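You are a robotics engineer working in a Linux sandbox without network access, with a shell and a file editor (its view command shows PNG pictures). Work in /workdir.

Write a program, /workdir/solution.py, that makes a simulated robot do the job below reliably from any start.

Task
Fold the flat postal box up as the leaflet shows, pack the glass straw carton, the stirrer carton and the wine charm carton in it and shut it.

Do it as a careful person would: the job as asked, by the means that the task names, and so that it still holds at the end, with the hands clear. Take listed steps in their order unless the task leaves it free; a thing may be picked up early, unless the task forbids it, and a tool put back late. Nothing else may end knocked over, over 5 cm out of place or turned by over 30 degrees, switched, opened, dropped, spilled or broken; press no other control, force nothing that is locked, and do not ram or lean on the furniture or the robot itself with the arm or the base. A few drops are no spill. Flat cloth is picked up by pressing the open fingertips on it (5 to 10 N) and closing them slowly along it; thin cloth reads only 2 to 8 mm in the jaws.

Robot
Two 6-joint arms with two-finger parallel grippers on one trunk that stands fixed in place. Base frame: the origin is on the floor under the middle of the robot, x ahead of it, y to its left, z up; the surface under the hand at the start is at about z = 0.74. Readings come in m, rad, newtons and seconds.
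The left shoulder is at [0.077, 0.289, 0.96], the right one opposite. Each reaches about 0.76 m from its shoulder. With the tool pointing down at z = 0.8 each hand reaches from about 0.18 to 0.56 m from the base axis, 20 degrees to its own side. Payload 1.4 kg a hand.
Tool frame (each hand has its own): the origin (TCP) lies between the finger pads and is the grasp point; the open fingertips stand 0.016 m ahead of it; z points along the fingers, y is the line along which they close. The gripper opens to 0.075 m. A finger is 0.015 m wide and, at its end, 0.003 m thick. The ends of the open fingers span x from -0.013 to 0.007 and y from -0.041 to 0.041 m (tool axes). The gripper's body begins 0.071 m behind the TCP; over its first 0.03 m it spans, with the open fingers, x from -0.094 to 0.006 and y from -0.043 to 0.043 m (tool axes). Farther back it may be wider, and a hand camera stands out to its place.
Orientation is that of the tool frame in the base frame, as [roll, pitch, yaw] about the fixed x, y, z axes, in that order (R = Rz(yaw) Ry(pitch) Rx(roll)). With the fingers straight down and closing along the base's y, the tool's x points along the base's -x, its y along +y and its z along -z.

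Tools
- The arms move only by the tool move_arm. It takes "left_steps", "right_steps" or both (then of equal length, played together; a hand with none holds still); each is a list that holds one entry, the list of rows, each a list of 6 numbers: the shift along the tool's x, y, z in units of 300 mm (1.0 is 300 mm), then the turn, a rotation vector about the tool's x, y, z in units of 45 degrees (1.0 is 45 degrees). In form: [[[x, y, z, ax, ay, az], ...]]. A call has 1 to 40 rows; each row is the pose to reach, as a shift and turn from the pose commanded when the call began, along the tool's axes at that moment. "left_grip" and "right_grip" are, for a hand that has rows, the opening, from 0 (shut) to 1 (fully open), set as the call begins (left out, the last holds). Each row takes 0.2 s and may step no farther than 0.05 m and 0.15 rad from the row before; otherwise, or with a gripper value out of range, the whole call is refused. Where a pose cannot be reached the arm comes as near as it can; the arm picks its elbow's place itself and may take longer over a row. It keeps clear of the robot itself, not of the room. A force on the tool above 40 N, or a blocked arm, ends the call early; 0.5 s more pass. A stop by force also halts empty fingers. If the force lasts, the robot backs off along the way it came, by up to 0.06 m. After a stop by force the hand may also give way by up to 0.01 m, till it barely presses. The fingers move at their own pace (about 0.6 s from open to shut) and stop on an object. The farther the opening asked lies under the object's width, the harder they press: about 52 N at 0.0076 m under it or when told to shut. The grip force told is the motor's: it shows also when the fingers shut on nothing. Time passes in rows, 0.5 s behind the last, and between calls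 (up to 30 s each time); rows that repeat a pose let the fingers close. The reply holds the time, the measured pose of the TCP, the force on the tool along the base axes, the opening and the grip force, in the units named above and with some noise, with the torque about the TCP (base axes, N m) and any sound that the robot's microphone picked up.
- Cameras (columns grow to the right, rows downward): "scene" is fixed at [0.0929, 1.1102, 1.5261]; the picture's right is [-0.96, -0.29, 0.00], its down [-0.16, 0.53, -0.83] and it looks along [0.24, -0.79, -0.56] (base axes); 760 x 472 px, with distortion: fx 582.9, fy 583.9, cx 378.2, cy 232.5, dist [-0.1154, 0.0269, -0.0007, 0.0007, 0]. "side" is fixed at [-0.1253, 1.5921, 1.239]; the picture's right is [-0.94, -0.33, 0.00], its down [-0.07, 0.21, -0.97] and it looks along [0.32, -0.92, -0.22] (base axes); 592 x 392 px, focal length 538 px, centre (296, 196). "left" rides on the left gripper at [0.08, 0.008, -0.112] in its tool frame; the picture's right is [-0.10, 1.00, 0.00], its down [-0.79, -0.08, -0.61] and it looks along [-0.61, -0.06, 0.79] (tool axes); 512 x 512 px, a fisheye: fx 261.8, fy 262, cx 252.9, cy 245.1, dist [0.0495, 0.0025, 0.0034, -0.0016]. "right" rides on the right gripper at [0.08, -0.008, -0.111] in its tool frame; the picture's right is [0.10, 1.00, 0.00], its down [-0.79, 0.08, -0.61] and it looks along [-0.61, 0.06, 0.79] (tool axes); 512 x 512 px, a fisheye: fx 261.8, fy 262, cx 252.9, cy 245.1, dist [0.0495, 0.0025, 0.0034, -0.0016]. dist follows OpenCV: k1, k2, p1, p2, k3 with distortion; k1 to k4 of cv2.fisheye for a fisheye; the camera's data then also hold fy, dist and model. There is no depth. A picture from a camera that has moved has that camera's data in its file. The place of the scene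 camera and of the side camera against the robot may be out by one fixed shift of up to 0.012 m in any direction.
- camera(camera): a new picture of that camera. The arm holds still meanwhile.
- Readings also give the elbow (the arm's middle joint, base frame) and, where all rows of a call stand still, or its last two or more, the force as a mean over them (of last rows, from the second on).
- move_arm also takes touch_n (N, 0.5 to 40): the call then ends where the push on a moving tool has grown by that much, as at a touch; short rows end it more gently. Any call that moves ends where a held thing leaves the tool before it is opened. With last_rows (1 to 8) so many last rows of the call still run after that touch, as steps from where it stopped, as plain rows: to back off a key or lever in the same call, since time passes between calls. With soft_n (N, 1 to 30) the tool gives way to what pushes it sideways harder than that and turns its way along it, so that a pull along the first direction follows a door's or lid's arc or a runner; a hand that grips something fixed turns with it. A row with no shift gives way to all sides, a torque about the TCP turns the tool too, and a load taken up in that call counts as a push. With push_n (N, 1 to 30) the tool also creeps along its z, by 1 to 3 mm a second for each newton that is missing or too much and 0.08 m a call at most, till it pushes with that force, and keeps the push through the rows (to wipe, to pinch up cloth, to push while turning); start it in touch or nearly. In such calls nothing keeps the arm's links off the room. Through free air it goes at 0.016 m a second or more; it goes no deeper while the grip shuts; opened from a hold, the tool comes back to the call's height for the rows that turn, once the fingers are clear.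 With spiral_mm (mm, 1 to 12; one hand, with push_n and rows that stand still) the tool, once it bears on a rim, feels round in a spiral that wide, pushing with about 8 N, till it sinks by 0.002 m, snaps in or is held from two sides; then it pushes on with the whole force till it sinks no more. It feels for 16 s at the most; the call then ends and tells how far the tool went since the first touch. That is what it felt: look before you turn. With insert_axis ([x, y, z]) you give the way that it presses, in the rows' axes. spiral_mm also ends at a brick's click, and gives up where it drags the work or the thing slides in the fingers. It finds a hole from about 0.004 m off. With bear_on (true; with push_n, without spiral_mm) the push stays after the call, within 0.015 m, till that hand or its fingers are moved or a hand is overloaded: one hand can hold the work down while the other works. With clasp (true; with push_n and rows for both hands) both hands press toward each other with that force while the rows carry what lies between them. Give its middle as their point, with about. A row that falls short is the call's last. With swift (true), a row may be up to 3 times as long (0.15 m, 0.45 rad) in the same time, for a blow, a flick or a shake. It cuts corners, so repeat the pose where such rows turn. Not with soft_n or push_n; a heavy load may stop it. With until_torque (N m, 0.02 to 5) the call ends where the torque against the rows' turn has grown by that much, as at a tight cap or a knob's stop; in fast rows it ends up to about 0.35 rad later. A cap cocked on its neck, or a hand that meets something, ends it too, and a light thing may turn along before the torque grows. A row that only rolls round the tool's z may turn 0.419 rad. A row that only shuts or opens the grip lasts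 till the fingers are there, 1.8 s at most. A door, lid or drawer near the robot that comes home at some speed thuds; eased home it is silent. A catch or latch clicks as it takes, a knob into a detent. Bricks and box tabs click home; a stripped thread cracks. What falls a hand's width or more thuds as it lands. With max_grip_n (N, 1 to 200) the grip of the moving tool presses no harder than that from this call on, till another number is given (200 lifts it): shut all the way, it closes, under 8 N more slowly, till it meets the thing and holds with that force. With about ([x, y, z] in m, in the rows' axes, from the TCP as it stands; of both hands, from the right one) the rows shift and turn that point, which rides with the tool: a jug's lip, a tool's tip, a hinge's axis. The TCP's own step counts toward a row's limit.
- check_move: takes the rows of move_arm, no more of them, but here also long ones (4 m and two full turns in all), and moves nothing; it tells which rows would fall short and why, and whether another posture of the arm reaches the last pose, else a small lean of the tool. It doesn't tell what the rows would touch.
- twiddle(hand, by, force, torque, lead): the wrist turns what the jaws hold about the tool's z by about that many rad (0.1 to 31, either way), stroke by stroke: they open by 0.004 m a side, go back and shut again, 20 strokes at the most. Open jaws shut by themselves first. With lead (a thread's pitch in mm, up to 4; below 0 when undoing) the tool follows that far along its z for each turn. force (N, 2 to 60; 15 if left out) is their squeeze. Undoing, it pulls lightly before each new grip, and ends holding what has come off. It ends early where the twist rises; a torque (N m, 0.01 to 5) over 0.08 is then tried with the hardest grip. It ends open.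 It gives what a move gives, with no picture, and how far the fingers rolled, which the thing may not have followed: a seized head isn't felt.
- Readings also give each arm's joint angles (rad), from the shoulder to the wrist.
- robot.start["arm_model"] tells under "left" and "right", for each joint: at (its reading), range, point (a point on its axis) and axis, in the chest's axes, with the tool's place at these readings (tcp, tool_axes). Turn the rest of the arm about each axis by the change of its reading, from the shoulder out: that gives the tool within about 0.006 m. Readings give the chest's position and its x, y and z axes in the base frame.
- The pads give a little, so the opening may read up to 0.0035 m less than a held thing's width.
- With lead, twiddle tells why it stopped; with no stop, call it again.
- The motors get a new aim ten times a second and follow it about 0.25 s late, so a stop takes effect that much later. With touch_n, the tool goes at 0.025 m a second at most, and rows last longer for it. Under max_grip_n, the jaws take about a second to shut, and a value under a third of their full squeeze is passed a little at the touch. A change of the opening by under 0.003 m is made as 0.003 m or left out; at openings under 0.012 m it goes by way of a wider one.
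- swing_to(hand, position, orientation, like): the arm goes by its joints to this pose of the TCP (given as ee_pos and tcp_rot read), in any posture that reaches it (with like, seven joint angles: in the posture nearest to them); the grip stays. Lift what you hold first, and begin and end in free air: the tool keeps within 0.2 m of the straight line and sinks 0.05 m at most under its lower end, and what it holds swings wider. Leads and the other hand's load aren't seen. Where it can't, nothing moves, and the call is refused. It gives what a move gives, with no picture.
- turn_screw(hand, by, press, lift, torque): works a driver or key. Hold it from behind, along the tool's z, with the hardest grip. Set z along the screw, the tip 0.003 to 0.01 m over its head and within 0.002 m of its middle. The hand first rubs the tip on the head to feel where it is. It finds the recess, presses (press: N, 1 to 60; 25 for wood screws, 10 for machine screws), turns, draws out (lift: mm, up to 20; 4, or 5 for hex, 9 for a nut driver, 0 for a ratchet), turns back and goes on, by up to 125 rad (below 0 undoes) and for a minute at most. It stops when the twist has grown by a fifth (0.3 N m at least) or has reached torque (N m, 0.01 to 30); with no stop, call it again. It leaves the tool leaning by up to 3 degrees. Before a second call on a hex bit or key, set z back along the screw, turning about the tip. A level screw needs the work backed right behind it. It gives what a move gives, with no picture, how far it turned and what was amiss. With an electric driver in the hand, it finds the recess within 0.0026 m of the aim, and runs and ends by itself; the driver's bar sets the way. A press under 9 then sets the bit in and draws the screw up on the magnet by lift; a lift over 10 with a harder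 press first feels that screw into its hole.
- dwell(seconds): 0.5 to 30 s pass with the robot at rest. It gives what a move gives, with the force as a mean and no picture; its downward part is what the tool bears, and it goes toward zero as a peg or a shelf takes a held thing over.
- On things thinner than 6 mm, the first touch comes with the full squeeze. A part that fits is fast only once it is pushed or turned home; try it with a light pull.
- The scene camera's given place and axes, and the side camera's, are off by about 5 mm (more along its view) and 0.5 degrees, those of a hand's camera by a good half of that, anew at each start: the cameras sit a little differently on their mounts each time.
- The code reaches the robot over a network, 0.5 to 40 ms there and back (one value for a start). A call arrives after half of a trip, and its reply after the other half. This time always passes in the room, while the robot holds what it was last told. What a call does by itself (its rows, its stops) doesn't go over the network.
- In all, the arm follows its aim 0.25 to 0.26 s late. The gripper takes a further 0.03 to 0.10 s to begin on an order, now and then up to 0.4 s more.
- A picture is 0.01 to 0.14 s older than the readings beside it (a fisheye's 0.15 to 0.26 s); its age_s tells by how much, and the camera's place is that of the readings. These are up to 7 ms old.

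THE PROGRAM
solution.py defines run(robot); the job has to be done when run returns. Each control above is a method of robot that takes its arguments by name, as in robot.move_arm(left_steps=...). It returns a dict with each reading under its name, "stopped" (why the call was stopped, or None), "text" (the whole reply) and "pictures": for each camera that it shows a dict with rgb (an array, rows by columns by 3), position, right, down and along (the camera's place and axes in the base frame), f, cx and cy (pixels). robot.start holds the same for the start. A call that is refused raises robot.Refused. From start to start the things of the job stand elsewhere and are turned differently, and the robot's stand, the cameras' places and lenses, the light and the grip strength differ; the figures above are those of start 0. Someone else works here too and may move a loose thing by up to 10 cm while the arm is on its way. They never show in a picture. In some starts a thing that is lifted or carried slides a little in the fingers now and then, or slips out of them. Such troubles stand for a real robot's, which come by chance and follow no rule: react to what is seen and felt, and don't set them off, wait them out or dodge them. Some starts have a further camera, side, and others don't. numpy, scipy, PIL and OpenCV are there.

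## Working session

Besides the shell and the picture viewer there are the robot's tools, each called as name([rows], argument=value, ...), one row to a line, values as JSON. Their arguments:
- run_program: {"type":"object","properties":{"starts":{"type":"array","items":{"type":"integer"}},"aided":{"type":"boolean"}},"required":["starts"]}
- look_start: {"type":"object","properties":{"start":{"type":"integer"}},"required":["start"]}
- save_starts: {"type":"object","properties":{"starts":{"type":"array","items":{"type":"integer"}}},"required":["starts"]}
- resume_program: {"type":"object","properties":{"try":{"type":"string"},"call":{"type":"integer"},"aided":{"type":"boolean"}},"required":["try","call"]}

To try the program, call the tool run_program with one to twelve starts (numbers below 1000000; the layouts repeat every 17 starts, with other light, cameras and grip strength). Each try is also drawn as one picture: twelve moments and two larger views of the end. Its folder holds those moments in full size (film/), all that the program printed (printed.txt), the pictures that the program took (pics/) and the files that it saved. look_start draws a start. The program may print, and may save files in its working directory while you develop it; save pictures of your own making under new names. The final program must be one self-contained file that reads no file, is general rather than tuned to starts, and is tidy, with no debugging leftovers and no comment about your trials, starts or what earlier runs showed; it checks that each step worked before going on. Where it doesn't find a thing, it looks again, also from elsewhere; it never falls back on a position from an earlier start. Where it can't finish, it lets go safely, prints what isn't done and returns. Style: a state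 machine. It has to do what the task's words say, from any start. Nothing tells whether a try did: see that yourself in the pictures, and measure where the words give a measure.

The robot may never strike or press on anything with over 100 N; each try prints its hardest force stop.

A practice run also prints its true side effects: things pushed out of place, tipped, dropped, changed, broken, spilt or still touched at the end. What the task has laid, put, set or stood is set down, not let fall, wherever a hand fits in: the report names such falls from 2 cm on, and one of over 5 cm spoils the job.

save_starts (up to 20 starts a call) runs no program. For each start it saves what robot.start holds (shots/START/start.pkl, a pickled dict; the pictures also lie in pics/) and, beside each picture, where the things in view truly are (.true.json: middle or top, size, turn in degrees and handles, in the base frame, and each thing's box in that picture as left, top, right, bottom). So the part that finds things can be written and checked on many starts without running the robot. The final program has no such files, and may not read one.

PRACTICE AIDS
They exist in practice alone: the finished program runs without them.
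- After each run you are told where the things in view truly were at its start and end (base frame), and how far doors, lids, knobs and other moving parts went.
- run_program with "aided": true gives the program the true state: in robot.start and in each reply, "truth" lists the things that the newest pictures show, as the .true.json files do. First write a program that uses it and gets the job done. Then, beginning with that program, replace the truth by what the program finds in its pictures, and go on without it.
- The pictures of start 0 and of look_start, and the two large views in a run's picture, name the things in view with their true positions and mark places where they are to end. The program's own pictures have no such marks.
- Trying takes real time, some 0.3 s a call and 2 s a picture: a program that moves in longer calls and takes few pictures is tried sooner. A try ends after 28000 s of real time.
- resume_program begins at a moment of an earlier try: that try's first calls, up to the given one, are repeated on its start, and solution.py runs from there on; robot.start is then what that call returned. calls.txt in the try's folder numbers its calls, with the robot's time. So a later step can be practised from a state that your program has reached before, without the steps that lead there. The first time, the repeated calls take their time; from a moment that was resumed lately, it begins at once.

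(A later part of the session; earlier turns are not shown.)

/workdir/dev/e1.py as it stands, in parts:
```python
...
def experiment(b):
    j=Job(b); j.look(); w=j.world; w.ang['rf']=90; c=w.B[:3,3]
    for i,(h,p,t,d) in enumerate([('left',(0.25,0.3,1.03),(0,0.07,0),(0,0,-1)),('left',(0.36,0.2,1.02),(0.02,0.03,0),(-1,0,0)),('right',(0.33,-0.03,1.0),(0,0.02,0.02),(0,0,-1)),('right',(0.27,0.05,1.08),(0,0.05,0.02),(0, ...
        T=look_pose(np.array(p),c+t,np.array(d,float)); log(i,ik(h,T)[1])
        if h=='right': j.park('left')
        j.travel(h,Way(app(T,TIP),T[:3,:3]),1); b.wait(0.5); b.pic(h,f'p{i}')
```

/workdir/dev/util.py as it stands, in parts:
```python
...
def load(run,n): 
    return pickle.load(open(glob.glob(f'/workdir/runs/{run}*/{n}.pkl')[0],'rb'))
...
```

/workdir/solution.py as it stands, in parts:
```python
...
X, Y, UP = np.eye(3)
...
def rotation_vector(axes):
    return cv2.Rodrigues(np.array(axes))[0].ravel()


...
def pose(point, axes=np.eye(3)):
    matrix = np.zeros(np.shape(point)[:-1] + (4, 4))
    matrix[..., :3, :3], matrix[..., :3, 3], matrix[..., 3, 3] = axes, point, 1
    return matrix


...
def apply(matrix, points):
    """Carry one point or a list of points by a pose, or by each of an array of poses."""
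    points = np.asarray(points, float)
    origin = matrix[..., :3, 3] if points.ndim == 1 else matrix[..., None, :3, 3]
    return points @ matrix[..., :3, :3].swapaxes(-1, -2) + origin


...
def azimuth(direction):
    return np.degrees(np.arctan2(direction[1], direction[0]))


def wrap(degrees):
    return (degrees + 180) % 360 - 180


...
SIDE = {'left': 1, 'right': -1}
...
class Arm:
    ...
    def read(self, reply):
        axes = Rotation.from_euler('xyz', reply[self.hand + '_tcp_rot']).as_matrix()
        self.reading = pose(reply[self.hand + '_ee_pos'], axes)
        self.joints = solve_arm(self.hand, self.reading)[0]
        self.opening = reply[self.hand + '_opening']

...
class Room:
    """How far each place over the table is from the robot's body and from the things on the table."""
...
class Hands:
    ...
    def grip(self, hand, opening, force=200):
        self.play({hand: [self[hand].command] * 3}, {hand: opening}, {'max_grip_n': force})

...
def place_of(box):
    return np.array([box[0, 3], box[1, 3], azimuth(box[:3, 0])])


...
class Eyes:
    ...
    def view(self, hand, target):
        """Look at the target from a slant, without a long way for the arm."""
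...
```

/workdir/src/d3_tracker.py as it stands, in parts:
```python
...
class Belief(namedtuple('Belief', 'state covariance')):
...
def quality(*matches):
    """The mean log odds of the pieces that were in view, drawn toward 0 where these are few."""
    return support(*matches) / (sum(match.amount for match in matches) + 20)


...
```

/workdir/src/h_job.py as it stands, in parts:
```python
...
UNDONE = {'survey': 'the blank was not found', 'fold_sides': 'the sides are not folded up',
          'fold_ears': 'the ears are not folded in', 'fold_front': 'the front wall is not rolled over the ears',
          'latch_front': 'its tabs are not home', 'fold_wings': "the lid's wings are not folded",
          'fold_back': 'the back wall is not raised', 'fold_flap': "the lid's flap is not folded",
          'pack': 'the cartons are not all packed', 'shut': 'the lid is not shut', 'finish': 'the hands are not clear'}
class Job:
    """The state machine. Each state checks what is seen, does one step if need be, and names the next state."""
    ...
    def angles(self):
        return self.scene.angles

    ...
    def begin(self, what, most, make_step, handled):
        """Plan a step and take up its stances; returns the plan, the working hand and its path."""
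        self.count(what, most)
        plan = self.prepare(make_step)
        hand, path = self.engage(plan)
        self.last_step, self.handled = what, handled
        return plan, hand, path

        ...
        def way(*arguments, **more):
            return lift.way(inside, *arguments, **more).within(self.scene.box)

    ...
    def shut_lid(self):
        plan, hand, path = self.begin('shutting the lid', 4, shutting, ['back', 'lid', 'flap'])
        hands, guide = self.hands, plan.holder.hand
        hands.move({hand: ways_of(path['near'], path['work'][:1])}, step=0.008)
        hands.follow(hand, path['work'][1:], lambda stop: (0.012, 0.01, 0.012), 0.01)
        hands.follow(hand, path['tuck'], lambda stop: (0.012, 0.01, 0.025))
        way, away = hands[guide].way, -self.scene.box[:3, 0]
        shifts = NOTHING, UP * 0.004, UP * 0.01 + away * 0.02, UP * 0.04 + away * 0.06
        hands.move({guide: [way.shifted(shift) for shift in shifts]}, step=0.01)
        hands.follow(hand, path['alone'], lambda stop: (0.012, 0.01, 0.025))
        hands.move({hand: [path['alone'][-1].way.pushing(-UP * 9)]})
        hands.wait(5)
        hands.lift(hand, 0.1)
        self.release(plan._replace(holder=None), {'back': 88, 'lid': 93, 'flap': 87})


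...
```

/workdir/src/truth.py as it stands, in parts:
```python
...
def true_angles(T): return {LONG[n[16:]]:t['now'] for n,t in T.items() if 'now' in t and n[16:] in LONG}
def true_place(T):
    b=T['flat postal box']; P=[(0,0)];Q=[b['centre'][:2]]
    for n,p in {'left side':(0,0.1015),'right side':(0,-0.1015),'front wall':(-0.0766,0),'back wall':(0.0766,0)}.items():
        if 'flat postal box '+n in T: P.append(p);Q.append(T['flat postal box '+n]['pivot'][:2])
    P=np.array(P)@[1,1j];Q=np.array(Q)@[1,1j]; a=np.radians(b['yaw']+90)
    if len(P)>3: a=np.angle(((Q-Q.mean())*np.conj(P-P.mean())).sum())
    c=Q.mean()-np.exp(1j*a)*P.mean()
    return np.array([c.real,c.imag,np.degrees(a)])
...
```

```bash
cd /workdir/src; python3 - <<'E'
s=open('h_job.py').read()
s=s.replace('''        plan, hand, path = self.begin('shutting the lid\'''','''        for hand in SIDE:
            self.hands.grip(hand, max(self.hands[hand].grip, 0.022))
        plan, hand, path = self.begin('shutting the lid\'''')
open('h_job.py','w').write(s)
E
cat > mk.sh <<'E'
#!/bin/sh
# mk.sh [extra dev files]
cd /workdir/src
python3 - "$@" <<'P'
import sys
parts='a_geometry b_arm c_box d1_camera d2_edges d3_tracker d_room d4_scene e_motion f_planner g_steps e2_eyes h_job'.split()
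text='\n\n\n'.join(open(f).read().strip('\n') for f in [p+'.py' for p in parts]+sys.argv[1:])+'\n'
compile(text,'solution.py','exec'); open('../solution.py','w').write(text)
P
E
cp aid.py aid_old.py
cat > aid.py <<'E'
# ---- development only
import pickle,time,glob,traceback
np.set_printoptions(precision=3,suppress=True,linewidth=200)
LOG=open('log.txt','w'); EVENTS=[]; SNAPS={}
def log(*a): __builtins__['print'](*a,file=LOG,flush=True) if isinstance(__builtins__,dict) else __builtins__.print(*a,file=LOG,flush=True)
def print(*a): log(f'  !! [{SPY.calls}]',*a)
def short(angles,names=None): return ' '.join(f'{n}={a:.0f}' for n,a in angles.items() if (n in names if names is not None else abs(a)>0.6))
class Spy:
    def __init__(s,robot): s.robot,s.start,s.Refused=robot,robot.start,robot.Refused; s.calls=0; s.seen={}; s.rec=[]; s.note(robot.start,'start',{})
    def note(s,r,name,a):
        s.last=r; s.now={t['name']:t for t in r.get('truth') or []}; s.seen.update(s.now)
        if name not in ('start','camera'):
            A=JOB.scene.arms; s.rec.append(dict(call=s.calls,name=name,time=r['time'],angles=true_angles(s.now),place=true_place(s.now) if 'flat postal box' in s.now else None,box=JOB.scene.box,
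              ways={h:vars(A[h].way) for h in SIDE},points={h:A[h].point for h in SIDE},r={k:v for k,v in r.items() if k not in('pictures','truth','text')},cartons={n:t for n,t in s.now.items() if 'carton' in n}))
        for k in r:
            if k=='heard' or 'reach' in k or 'leant' in k or k=='stopped' and r[k]: log(f'   [{s.calls}] {k[:22]}: {str(r[k])[:110]}')
    def __getattr__(s,name):
        def call(**a):
            s.calls+=1; r=getattr(s.robot,name)(**a); s.note(r,name,a); return r
        return call
def plain(o):
    if isinstance(o,Room): return ('@','Room',dict(heights=o.heights,edge=o.edge))
    if isinstance(o,Tracker): return ('@','Tracker',dict(belief=tuple(o.belief),doubts=dict(o.doubts),usual=dict(o.usual_quality)))
    if isinstance(o,(Arm,Way,Scene,Carton)): return ('@',type(o).__name__,plain(vars(o)))
    if isinstance(o,View): return ('@','View',o.id)
    if isinstance(o,Load): return None
    if type(o) is dict: return {k:plain(v) for k,v in o.items()}
    if type(o) is list: return [plain(v) for v in o]
    return o
def revive(o):
    if type(o) is tuple and len(o)==3 and isinstance(o[0],str) and o[0]=='@':
        if o[1]=='Room': return Room(**o[2])
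        if o[1]=='Tracker': return o[2]
        x=object.__new__(globals()[o[1]]); vars(x).update(revive(o[2])); return x
    if type(o) is dict: return {k:revive(v) for k,v in o.items()}
    if type(o) is list: return [revive(v) for v in o]
    return o
def spy_on(cls,name,before=None,after=None):
    f=getattr(cls,name)
    def g(self,*a,**k):
        if before: before(self,*a,**k)
        r=f(self,*a,**k)
        if after: after(self,r,*a,**k)
        return r
    g.__name__=name; setattr(cls,name,g)
def viewed(view,r,camera,picture,arms):
    p=dict(picture); p['rgb']=cv2.imencode('.png',np.ascontiguousarray(p['rgb'][...,::-1]))[1]; view.id=sum(e[0]=='see' for e in EVENTS)
    EVENTS.append(('see',camera,p,dict(call=SPY.calls,truth=dict(SPY.now),seen=dict(SPY.seen),arms={h:{k:v for k,v in vars(a).items() if k!='way'} for h,a in arms.items()},carried=bool(JOB.scene.carried))))
spy_on(View,'__init__',after=viewed)
DEPTH=[0]
def recorded(cls,name):
    f=getattr(cls,name)
    def g(self,*a):
        if not DEPTH[0]: EVENTS.append(('call',name,plain([JOB.scene.cartons.index(x) if isinstance(x,Carton) else x for x in a])))
        DEPTH[0]+=1
        try: return f(self,*a)
        finally: DEPTH[0]-=1
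    setattr(cls,name,g)
for _n in 'put assume expect follow search calibrate resolve'.split(): recorded(Tracker,_n)
for _n in 'find furnish see_grip'.split(): recorded(Scene,_n)
def place_error():
    if 'flat postal box' not in SPY.seen: return ''
    d=place_of(JOB.scene.box)-true_place(SPY.seen); return 'err %.0f %.0f %.1f'%(d[0]*1e3,d[1]*1e3,wrap(d[2]))
QS=[]
spy_on(Tracker,'accept',lambda t,m:QS.append(m.view.name[0]+'%.1f'%quality(m)))
def qs(): s=' '.join(QS); QS.clear(); return s
spy_on(Tracker,'follow',after=lambda t,r,v:r or log(f'   [{SPY.calls}] view {v.id} {v.name} does not fit'))
spy_on(Tracker,'search',after=lambda t,r,v:log(f'   [{SPY.calls}] search',r,qs(),place_error()))
spy_on(Tracker,'calibrate',after=lambda t,r,v:log(f'   [{SPY.calls}] calibrate',r,len(v),qs(),place_error()))
def found(scene,r,c,views):
    T=SPY.seen.get(c.name)
    if not r or len(views)==1: log(f'   [{SPY.calls}] {c.name[:7]}',r,'packed'*c.packed,'' if not r or not T or 'yaw' not in T else 'err %s %.0f tilt %.0f'%(np.round((apply(c.pose,UP*c.size[2]/2)-T['centre'])*1e3),(azimuth(c.pose[:3,0])-T['yaw']+90)%180-90,T['tilt']))
spy_on(Scene,'find',after=found)
GRIP=[0]
spy_on(Scene,'see_grip',lambda s,v:GRIP.__setitem__(0,s.carried.grip),lambda s,r,v:log('   grip slid',np.round((s.carried.grip.point-GRIP[0].point)*1e3,1),np.round(np.degrees(rotation_vector(s.carried.grip.axes@GRIP[0].axes.T)),1)))
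def planned(job,plan,make):
    R=job.scene.box[:3,:3]; z=lambda st:next(iter(st.path(job.scene).values()))[0].way.axes[:,2]@R
    HEAD.append(f'plan {plan.score:.1f} {plan.worker.hand[0]} z{np.round(z(plan.worker),1)} at {np.round(place_of(job.scene.box),2)}')
def peak(first,names):
    return ' '.join(f"^{max([k['angles'][n] for k in SPY.rec if k['call']>first and n in k['angles']],default=-1):.0f}" for n in names)
MARK=[0]; HEAD=[]
def counted(job,what,most): MARK[0]=SPY.calls; log(f'[{SPY.calls}] t={job.hands.time:.0f} cpu={time.process_time():.0f} {what}')
def released(job,r,plan,expected):
    T=true_angles(SPY.seen); A=job.angles
    log('  ',' '.join(HEAD),'->',peak(MARK[0],expected),'|',' '.join(f'{n} {A[n]:.0f}/{T.get(n,np.nan):.0f}' for n in A if n in expected or abs(A[n]-T.get(n,A[n]))>7),'|',qs(),place_error()); HEAD.clear()
spy_on(Job,'prepare',after=planned); spy_on(Job,'count',counted); spy_on(Job,'release',after=released)
spy_on(Hands,'push_round',after=lambda h,r,*a,**k:r or log('  slipped',SPY.calls))
class Enough(BaseException): pass
def snap(name):
    def before(job):
        if SPY.calls not in SNAPS: SNAPS[SPY.calls]=dict(state=name,scene=plain(job.scene),tries=dict(job.tries),seen=dict(SPY.seen),heard=job.hands.heard)
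        if name==globals().get('UNTIL'): raise Enough
    return before
for _n in UNDONE: spy_on(Job,_n,snap(_n))
def run(robot):
    global SPY,JOB
    SPY=Spy(robot); JOB=job=Job(SPY)
    try:
        if 'RESUME' in globals():
            k=pickle.load(open(f'/workdir/runs/{RESUME[0]}/snaps.pkl','rb'))[RESUME[1]]; SPY.calls=RESUME[1]; SPY.seen={**k['seen'],**SPY.seen}; job.hands.heard=k['heard']
            old=vars(revive(k['scene'])); job.scene.arms.update(old.pop('arms')); t=old.pop('tracker'); vars(job.scene).update(old)
            job.tracker.belief=Belief(*t['belief']); job.tracker.usual_quality.update(t['usual']); job.survey=getattr(job,k['state']); job.stage=job.survey; job.survey=lambda:job.stage
            EVENTS.append(('resume',k['scene']))
        experiment(job) if 'experiment' in globals() else job.run()
    except Enough: log('enough')
    except Exception: log(traceback.format_exc()[-900:])
    finally:
        log(f'end [{SPY.calls}] t={job.hands.time:.0f} cpu={time.process_time():.0f}',short(true_angles(SPY.seen)))
        for n,o in dict(events=EVENTS,snaps=SNAPS,rec=SPY.rec).items(): pickle.dump(o,open(n+'.pkl','wb'))
E
echo "UNTIL='fold_sides'" > x.py; ./mk.sh truth.py aid.py x.py; cd ..; python3 -c "import pyflakes" 2>&1; python3 -c "
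import os; os.chdir('/tmp'); exec(open('/workdir/solution.py').read())"
```

```text
Traceback (most recent call last):
  File "<string>", line 1, in <module>
    import pyflakes
ModuleNotFoundError: No module named 'pyflakes'
```

run_program(starts=[0,13,5,104], aided=true)

```text
start 0: the program ran to its end; ended at 92 s after 41 calls; force stops 0; side effects: none; picture: runs/094_start0/film.png
truly, at the start (base frame, m): flat postal box middle [0.393, 0.166, 0.741], turned -92.0 degrees; glass straw carton middle [0.25, -0.158, 0.753], turned 71.0 degrees; flat postal box inside top [0.395, 0.166, 0.743], turned -92.0 degrees; stirrer carton middle [0.319, -0.185, 0.753], turned 68.0 degrees; wine charm carton middle [0.387, -0.213, 0.754], turned 65.0 degrees; white order tray middle [0.319, -0.185, 0.746], turned 68.0 degrees; flat postal box front wall middle [0.29, 0.169, 0.741], turned to -0.0 degrees (shut 90.0, open 0.0); flat postal box wall top middle [0.26, 0.17, 0.741], turned to -0.0 degrees (shut 90.0, open 0.0); flat postal box right front ear middle [0.287, 0.041, 0.741], turned to -0.0 degrees (shut 90.0, open 0.0); flat postal box inner wall middle [0.231, 0.171, 0.741], turned to 0.0 degrees (shut 90.0, open 0.0); flat postal box right side middle [0.39, 0.038, 0.741], turned to 0.0 degrees (shut 90.0, open 0.0); flat postal box left front ear middle [0.295, 0.297, 0.741], turned to -0.0 degrees (shut 90.0, open 0.0); flat postal box back wall middle [0.497, 0.162, 0.741], turned to -0.0 degrees (shut 90.0, open 0.0); flat postal box left side middle [0.397, 0.294, 0.741], turned to 0.0 degrees (shut 90.0, open 0.0); flat postal box right back ear middle [0.492, 0.035, 0.741], turned to 0.0 degrees (shut 90.0, open 0.0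); flat postal box left back ear middle [0.5, 0.29, 0.741], turned to 0.0 degrees (shut 90.0, open 0.0)
truly, at the end (base frame, m): flat postal box middle [0.393, 0.166, 0.741], turned -92.0 degrees; glass straw carton middle [0.25, -0.158, 0.753], turned 71.0 degrees; flat postal box inside top [0.395, 0.166, 0.743], turned -92.0 degrees; stirrer carton middle [0.319, -0.185, 0.753], turned 68.0 degrees; wine charm carton middle [0.387, -0.213, 0.754], turned 65.0 degrees; white order tray middle [0.319, -0.185, 0.746], turned 68.0 degrees; flat postal box left side middle [0.397, 0.294, 0.741], turned to 0.0 degrees (shut 90.0, open 0.0); flat postal box left front ear middle [0.295, 0.297, 0.741], turned to -0.0 degrees (shut 90.0, open 0.0); flat postal box left back ear middle [0.5, 0.29, 0.741], turned to 0.0 degrees (shut 90.0, open 0.0); flat postal box front wall middle [0.29, 0.169, 0.741], turned to -0.0 degrees (shut 90.0, open 0.0); flat postal box wall top middle [0.26, 0.17, 0.741], turned to -0.0 degrees (shut 90.0, open 0.0); flat postal box inner wall middle [0.231, 0.171, 0.741], turned to 0.0 degrees (shut 90.0, open 0.0); flat postal box back wall middle [0.497, 0.162, 0.741], turned to -0.0 degrees (shut 90.0, open 0.0); flat postal box left lid wing middle [0.602, 0.276, 0.741], turned to 0.0 degrees (shut 90.0, open 0.0); flat postal box right side middle [0.39, 0.038, 0.741], turned to 0.0 degrees (shut 90.0, open 0.0); flat postal box right front ear middle [0.287, 0.041, 0.741], turned to -0.0 degrees (shut 90.0, open 0.0)
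truly, parts that move: flat postal box front wall turns from 90 (shut) to 0 (open) degrees: -0 at the start, -0 to -0 on the way, -0 at the end; flat postal box wall top turns from 90 (shut) to 0 (open) degrees: -0 at the start, -0 to -0 on the way, -0 at the end; flat postal box right front ear turns from 90 (shut) to 0 (open) degrees: -0 at the start, -0 to -0 on the way, -0 at the end; flat postal box inner wall turns from 90 (shut) to 0 (open) degrees: 0 at the start, 0 to 0 on the way, 0 at the end; flat postal box right side turns from 90 (shut) to 0 (open) degrees: 0 at the start, 0 to 0 on the way, 0 at the end; flat postal box left front ear turns from 90 (shut) to 0 (open) degrees: -0 at the start, -0 to -0 on the way, -0 at the end; flat postal box back wall turns from 90 (shut) to 0 (open) degrees: -0 at the start, -0 to -0 on the way, -0 at the end; flat postal box left side turns from 90 (shut) to 0 (open) degrees: 0 at the start, 0 to 0 on the way, 0 at the end

start 13: the program ran to its end; ended at 237 s after 109 calls; force stops 0; side effects: none; picture: runs/094_start13/film.png
truly, at the start (base frame, m): flat postal box middle [0.418, 0.089, 0.741], turned -91.0 degrees; glass straw carton middle [0.461, -0.272, 0.753], turned -100.0 degrees; flat postal box inside top [0.42, 0.089, 0.743], turned -91.0 degrees; stirrer carton middle [0.388, -0.255, 0.753], turned -103.0 degrees; wine charm carton middle [0.317, -0.239, 0.754], turned -106.0 degrees; flat postal box inner wall middle [0.256, 0.093, 0.741], turned to 0.0 degrees (shut 90.0, open 0.0); flat postal box wall top middle [0.285, 0.092, 0.741], turned to -0.0 degrees (shut 90.0, open 0.0); flat postal box front wall middle [0.315, 0.091, 0.741], turned to -0.0 degrees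 (shut 90.0, open 0.0); flat postal box right front ear middle [0.313, -0.037, 0.741], turned to -0.0 degrees (shut 90.0, open 0.0); flat postal box right side middle [0.416, -0.039, 0.741], turned to 0.0 degrees (shut 90.0, open 0.0); white order tray middle [0.388, -0.255, 0.746], turned -103.0 degrees; flat postal box left front ear middle [0.318, 0.219, 0.741], turned to -0.0 degrees (shut 90.0, open 0.0); flat postal box left side middle [0.421, 0.217, 0.741], turned to 0.0 degrees (shut 90.0, open 0.0); flat postal box back wall middle [0.522, 0.087, 0.741], turned to -0.0 degrees (shut 90.0, open 0.0); flat postal box right back ear middle [0.518, -0.041, 0.741], turned to 0.0 degrees (shut 90.0, open 0.0); flat postal box left back ear middle [0.524, 0.215, 0.741], turned to 0.0 degrees (shut 90.0, open 0.0)
truly, at the end (base frame, m): flat postal box middle [0.418, 0.089, 0.741], turned -91.0 degrees; glass straw carton middle [0.461, -0.272, 0.753], turned -100.0 degrees; flat postal box inside top [0.42, 0.089, 0.743], turned -91.0 degrees; stirrer carton middle [0.388, -0.255, 0.753], turned -103.0 degrees; wine charm carton middle [0.317, -0.239, 0.754], turned -106.0 degrees; white order tray middle [0.388, -0.255, 0.746], turned -103.0 degrees; flat postal box left front ear middle [0.318, 0.219, 0.741], turned to -0.0 degrees (shut 90.0, open 0.0); flat postal box left side middle [0.421, 0.217, 0.741], turned to 0.0 degrees (shut 90.0, open 0.0); flat postal box right side middle [0.416, -0.039, 0.741], turned to 0.0 degrees (shut 90.0, open 0.0); flat postal box right front ear middle [0.313, -0.037, 0.741], turned to -0.0 degrees (shut 90.0, open 0.0); flat postal box left back ear middle [0.524, 0.215, 0.741], turned to 0.0 degrees (shut 90.0,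 open 0.0); flat postal box right back ear middle [0.518, -0.041, 0.741], turned to 0.0 degrees (shut 90.0, open 0.0); duster middle [0.532, 0.645, 0.76], its own corners [[0.591, 0.668, 0.741], [0.651, 0.613, 0.764], [0.456, 0.598, 0.741], [0.532, 0.745, 0.741]], 23% lying open; yellow t-shirt middle [0.579, -0.478, 0.772], its own corners (two of the hem, then the upper outer ends) [[0.575, -0.399, 0.741], [0.583, -0.471, 0.741], [0.481, -0.527, 0.741], [0.656, -0.423, 0.741]], the middle of its top edge [0.557, -0.562, 0.745], 20% lying open; flat postal box front wall middle [0.315, 0.091, 0.741], turned to -0.0 degrees (shut 90.0, open 0.0); flat postal box wall top middle [0.285, 0.092, 0.741], turned to -0.0 degrees (shut 90.0, open 0.0)
truly, parts that move: flat postal box inner wall turns from 90 (shut) to 0 (open) degrees: 0 at the start, 0 to 0 on the way, 0 at the end; flat postal box wall top turns from 90 (shut) to 0 (open) degrees: -0 at the start, -0 to -0 on the way, -0 at the end; flat postal box front wall turns from 90 (shut) to 0 (open) degrees: -0 at the start, -0 to -0 on the way, -0 at the end; flat postal box right front ear turns from 90 (shut) to 0 (open) degrees: -0 at the start, -0 to -0 on the way, -0 at the end; flat postal box right side turns from 90 (shut) to 0 (open) degrees: 0 at the start, 0 to 0 on the way, 0 at the end; flat postal box left front ear turns from 90 (shut) to 0 (open) degrees: -0 at the start, -0 to -0 on the way, -0 at the end; flat postal box left side turns from 90 (shut) to 0 (open) degrees: 0 at the start, 0 to 0 on the way, 0 at the end; flat postal box back wall turns from 90 (shut) to 0 (open) degrees: -0 at the start, -0 to -0 on the way, -0 at the end

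start 5: the program ran to its end; ended at 91 s after 41 calls; force stops 0; side effects: none; picture: runs/094_start5/film.png
truly, at the start (base frame, m): flat postal box middle [0.387, 0.286, 0.741], turned 26.0 degrees; glass straw carton middle [0.244, -0.133, 0.753], turned 90.0 degrees; flat postal box inside top [0.386, 0.287, 0.743], turned 26.0 degrees; stirrer carton middle [0.319, -0.137, 0.753], turned 87.0 degrees; wine charm carton middle [0.392, -0.142, 0.754], turned 84.0 degrees; flat postal box left side middle [0.272, 0.229, 0.741], turned to 0.0 degrees (shut 90.0, open 0.0); flat postal box left front ear middle [0.317, 0.137, 0.741], turned to -0.0 degrees (shut 90.0, open 0.0); flat postal box left back ear middle [0.227, 0.322, 0.741], turned to 0.0 degrees (shut 90.0, open 0.0); flat postal box front wall middle [0.433, 0.193, 0.741], turned to -0.0 degrees (shut 90.0, open 0.0); flat postal box wall top middle [0.446, 0.166, 0.741], turned to -0.0 degrees (shut 90.0, open 0.0); flat postal box inner wall middle [0.459, 0.14, 0.741], turned to 0.0 degrees (shut 90.0, open 0.0); flat postal box back wall middle [0.342, 0.379, 0.741], turned to -0.0 degrees (shut 90.0, open 0.0); yellow t-shirt middle [0.58, -0.378, 0.772], its own corners (two of the hem, then the upper outer ends) [[0.575, -0.299, 0.741], [0.583, -0.371, 0.741], [0.481, -0.427, 0.741], [0.656, -0.323, 0.741]], the middle of its top edge [0.557, -0.462, 0.745], 20% lying open; flat postal box left lid wing middle [0.192, 0.418, 0.741], turned to 0.0 degrees (shut 90.0, open 0.0); white order tray middle [0.319, -0.137, 0.746], turned 87.0 degrees; flat postal box right side middle [0.502, 0.342, 0.741], turned to 0.0 degrees (shut 90.0, open 0.0)
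truly, at the end (base frame, m): flat postal box middle [0.387, 0.286, 0.741], turned 26.0 degrees; glass straw carton middle [0.244, -0.133, 0.753], turned 90.0 degrees; flat postal box inside top [0.386, 0.287, 0.743], turned 26.0 degrees; stirrer carton middle [0.319, -0.137, 0.753], turned 87.0 degrees; wine charm carton middle [0.392, -0.142, 0.754], turned 84.0 degrees; flat postal box back wall middle [0.342, 0.379, 0.741], turned to -0.0 degrees (shut 90.0, open 0.0); white order tray middle [0.319, -0.137, 0.746], turned 87.0 degrees; flat postal box right back ear middle [0.457, 0.434, 0.741], turned to 0.0 degrees (shut 90.0, open 0.0); flat postal box lid middle [0.299, 0.467, 0.741], turned to 0.0 degrees (shut 90.0, open 0.0); flat postal box right lid wing middle [0.403, 0.521, 0.741], turned to 0.0 degrees (shut 90.0, open 0.0); flat postal box right side middle [0.502, 0.342, 0.741], turned to 0.0 degrees (shut 90.0, open 0.0); flat postal box left back ear middle [0.227, 0.322, 0.741], turned to 0.0 degrees (shut 90.0, open 0.0); flat postal box left lid wing middle [0.192, 0.418, 0.741], turned to 0.0 degrees (shut 90.0, open 0.0); flat postal box left side middle [0.272, 0.229, 0.741], turned to 0.0 degrees (shut 90.0, open 0.0); flat postal box lid flap middle [0.258, 0.551, 0.741], turned to 0.0 degrees (shut 90.0, open 0.0); flat postal box front wall middle [0.433, 0.193, 0.741], turned to -0.0 degrees (shut 90.0, open 0.0)
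truly, parts that move: flat postal box left side turns from 90 (shut) to 0 (open) degrees: 0 at the start, 0 to 0 on the way, 0 at the end; flat postal box left front ear turns from 90 (shut) to 0 (open) degrees: -0 at the start, -0 to -0 on the way, -0 at the end; flat postal box left back ear turns from 90 (shut) to 0 (open) degrees: 0 at the start, 0 to 0 on the way, 0 at the end; flat postal box front wall turns from 90 (shut) to 0 (open) degrees: -0 at the start, -0 to -0 on the way, -0 at the end; flat postal box wall top turns from 90 (shut) to 0 (open) degrees: -0 at the start, -0 to -0 on the way, -0 at the end; flat postal box inner wall turns from 90 (shut) to 0 (open) degrees: 0 at the start, 0 to 0 on the way, 0 at the end; flat postal box back wall turns from 90 (shut) to 0 (open) degrees: -0 at the start, -0 to -0 on the way, -0 at the end; flat postal box left lid wing turns from 90 (shut) to 0 (open) degrees: 0 at the start, 0 to 0 on the way, 0 at the end

start 104: the program ran to its end; ended at 97 s after 41 calls; force stops 0; side effects: none; picture: runs/094_start104/film.png
truly, at the start (base frame, m): flat postal box middle [0.449, 0.145, 0.741], turned -89.0 degrees; glass straw carton middle [0.455, -0.108, 0.753], turned 21.0 degrees; flat postal box inside top [0.45, 0.145, 0.743], turned -89.0 degrees; stirrer carton middle [0.478, -0.18, 0.753], turned 18.0 degrees; wine charm carton middle [0.501, -0.249, 0.754], turned 15.0 degrees; flat postal box wall top middle [0.315, 0.144, 0.741], turned to -0.0 degrees (shut 90.0, open 0.0); flat postal box front wall middle [0.345, 0.144, 0.741], turned to -0.0 degrees (shut 90.0, open 0.0); flat postal box inner wall middle [0.286, 0.143, 0.741], turned to -0.0 degrees (shut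 90.0, open 0.0); flat postal box right front ear middle [0.347, 0.016, 0.741], turned to -0.0 degrees (shut 90.0, open 0.0); flat postal box right side middle [0.45, 0.017, 0.741], turned to 0.0 degrees (shut 90.0, open 0.0); flat postal box left front ear middle [0.345, 0.272, 0.741], turned to -0.0 degrees (shut 90.0, open 0.0); flat postal box left side middle [0.447, 0.273, 0.741], turned to 0.0 degrees (shut 90.0, open 0.0); flat postal box back wall middle [0.552, 0.146, 0.741], turned to -0.0 degrees (shut 90.0, open 0.0); flat postal box right back ear middle [0.552, 0.018, 0.741], turned to 0.0 degrees (shut 90.0, open 0.0); flat postal box left back ear middle [0.55, 0.274, 0.741], turned to 0.0 degrees (shut 90.0, open 0.0); white order tray middle [0.478, -0.18, 0.746], turned 18.0 degrees
truly, at the end (base frame, m): flat postal box middle [0.449, 0.145, 0.741], turned -89.0 degrees; glass straw carton middle [0.455, -0.108, 0.753], turned 21.0 degrees; flat postal box inside top [0.45, 0.145, 0.743], turned -89.0 degrees; stirrer carton middle [0.478, -0.18, 0.753], turned 18.0 degrees; wine charm carton middle [0.501, -0.249, 0.754], turned 15.0 degrees; white order tray middle [0.478, -0.18, 0.746], turned 18.0 degrees; flat postal box left front ear middle [0.345, 0.272, 0.741], turned to -0.0 degrees (shut 90.0, open 0.0); flat postal box left side middle [0.447, 0.273, 0.741], turned to 0.0 degrees (shut 90.0, open 0.0); flat postal box left back ear middle [0.55, 0.274, 0.741], turned to 0.0 degrees (shut 90.0, open 0.0); flat postal box right front ear middle [0.347, 0.016, 0.741], turned to -0.0 degrees (shut 90.0, open 0.0); flat postal box front wall middle [0.345, 0.144, 0.741], turned to -0.0 degrees (shut 90.0, open 0.0); flat postal box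 right side middle [0.45, 0.017, 0.741], turned to 0.0 degrees (shut 90.0, open 0.0); flat postal box wall top middle [0.315, 0.144, 0.741], turned to -0.0 degrees (shut 90.0, open 0.0); flat postal box inner wall middle [0.286, 0.143, 0.741], turned to -0.0 degrees (shut 90.0, open 0.0); flat postal box right back ear middle [0.552, 0.018, 0.741], turned to 0.0 degrees (shut 90.0, open 0.0); flat postal box back wall middle [0.552, 0.146, 0.741], turned to -0.0 degrees (shut 90.0, open 0.0)
truly, parts that move: flat postal box wall top turns from 90 (shut) to 0 (open) degrees: -0 at the start, -0 to -0 on the way, -0 at the end; flat postal box front wall turns from 90 (shut) to 0 (open) degrees: -0 at the start, -0 to -0 on the way, -0 at the end; flat postal box inner wall turns from 90 (shut) to 0 (open) degrees: -0 at the start, -0 to -0 on the way, -0 at the end; flat postal box right front ear turns from 90 (shut) to 0 (open) degrees: -0 at the start, -0 to -0 on the way, -0 at the end; flat postal box right side turns from 90 (shut) to 0 (open) degrees: 0 at the start, 0 to 0 on the way, 0 at the end; flat postal box left front ear turns from 90 (shut) to 0 (open) degrees: -0 at the start, -0 to -0 on the way, -0 at the end; flat postal box left side turns from 90 (shut) to 0 (open) degrees: 0 at the start, 0 to 0 on the way, 0 at the end; flat postal box back wall turns from 90 (shut) to 0 (open) degrees: -0 at the start, -0 to -0 on the way, -0 at the end
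```

```bash
cd /workdir; ls runs | tail -8; wc -l src/*.py; for s in 0 13; do echo "== $s"; cat runs/094_start$s/log.txt | cut -c1-220 | head -80; done
```

```text
091_start0
092_start0
092_start13
092_start9
094_start0
094_start104
094_start13
094_start5
   126 src/a_geometry.py
   109 src/aid.py
    78 src/aid_old.py
   247 src/b_arm.py
   101 src/c_box.py
   151 src/d1_camera.py
   150 src/d2_edges.py
   259 src/d3_tracker.py
   130 src/d4_scene.py
    52 src/d_room.py
   157 src/e2_eyes.py
   220 src/e_motion.py
   215 src/f_planner.py
     6 src/forces.py
   413 src/g_steps.py
   429 src/h_job.py
     8 src/mont.py
    13 src/off.py
    10 src/rec.py
    21 src/stub.py
    16 src/t0.py
    20 src/t1.py
    11 src/t2.py
     9 src/t3.py
    16 src/t4.py
    19 src/truth.py
     3 src/v1.py
     5 src/v10.py
    37 src/v11.py
     6 src/v12.py
     8 src/v13.py
    11 src/v14.py
    12 src/v15.py
     8 src/v16.py
    12 src/v17.py
    19 src/v18.py
     7 src/v2.py
    12 src/v3.py
    22 src/v4.py
    34 src/v5.py
    22 src/v6.py
     8 src/v7.py
    12 src/v8.py
     7 src/v9.py
    40 src/voff.py
     1 src/x.py
  3272 total
== 0
   [8] search True s1.2 l0.8 r0.6 err -3 3 0.1
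   [41] calibrate True 13 l1.2 s1.2 r1.0 r1.0 l1.0 l1.0 r0.9 l0.9 l0.9 r0.9 r0.8 l0.8 r0.6 err 0 5 0.7
enough
end [41] t=92 cpu=16 
== 13
   [8] search True l0.9 r0.7 err -4 -4 -0.8
  !! [41] In state survey: there is no free way for the right arm.
[41] t=95 cpu=9 getting over troubles
  !! [42] In state survey: there is no free way for the right arm.
[42] t=96 cpu=10 getting over troubles
  !! [43] In state survey: there is no free way for the right arm.
[43] t=98 cpu=10 getting over troubles
  !! [44] In state survey: there is no free way for the right arm.
[44] t=99 cpu=11 getting over troubles
  !! [45] In state survey: there is no free way for the right arm.
[45] t=101 cpu=12 getting over troubles
  !! [46] In state survey: there is no free way for the right arm.
[46] t=102 cpu=13 getting over troubles
  !! [47] In state survey: there is no free way for the right arm.
[47] t=104 cpu=14 getting over troubles
  !! [48] In state survey: there is no free way for the right arm.
[48] t=106 cpu=15 getting over troubles
  !! [49] In state survey: there is no free way for the right arm.
[49] t=107 cpu=16 getting over troubles
  !! [50] In state survey: there is no free way for the right arm.
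[50] t=109 cpu=16 getting over troubles
  !! [51] In state survey: there is no free way for the right arm.
[51] t=110 cpu=17 getting over troubles
  !! [52] In state survey: there is no free way for the right arm.
[52] t=112 cpu=18 getting over troubles
  !! [53] In state survey: there is no free way for the right arm.
[53] t=113 cpu=19 getting over troubles
  !! [54] In state survey: there is no free way for the right arm.
[54] t=115 cpu=20 getting over troubles
  !! [55] In state survey: there is no free way for the right arm.
[55] t=116 cpu=20 getting over troubles
  !! [56] In state survey: there is no free way for the right arm.
[56] t=118 cpu=21 getting over troubles
  !! [57] In state survey: there is no free way for the right arm.
[57] t=119 cpu=22 getting over troubles
  !! [58] In state survey: there is no free way for the right arm.
[58] t=121 cpu=23 getting over troubles
  !! [59] In state survey: there is no free way for the right arm.
[59] t=122 cpu=24 getting over troubles
  !! [60] In state survey: there is no free way for the right arm.
[60] t=124 cpu=25 getting over troubles
  !! [61] In state survey: there is no free way for the right arm.
[61] t=126 cpu=25 getting over troubles
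  !! [62] In state survey: there is no free way for the right arm.
[62] t=127 cpu=26 getting over troubles
  !! [63] In state survey: there is no free way for the right arm.
[63] t=129 cpu=27 getting over troubles
  !! [64] In state survey: there is no free way for the right arm.
[64] t=130 cpu=28 getting over troubles
  !! [65] In state survey: there is no free way for the right arm.
[65] t=132 cpu=29 getting over troubles
  !! [66] In state survey: there is no free way for the right arm.
[66] t=133 cpu=30 getting over troubles
  !! [67] In state survey: there is no free way for the right arm.
[67] t=135 cpu=31 getting over troubles
  !! [68] In state survey: there is no free way for the right arm.
[68] t=136 cpu=31 getting over troubles
  !! [69] In state survey: there is no free way for the right arm.
[69] t=138 cpu=32 getting over troubles
   [75] search True r0.6 l0.9 err -5 -3 -0.1
   [109] calibrate True 13 l1.2 l1.2 r1.2 l1.0 r1.0 r1.0 r1.0 l0.9 l0.9 l0.8 r0.8 r0.6 err 2 -3 -0.1
enough
end [109] t=237 cpu=44 
```

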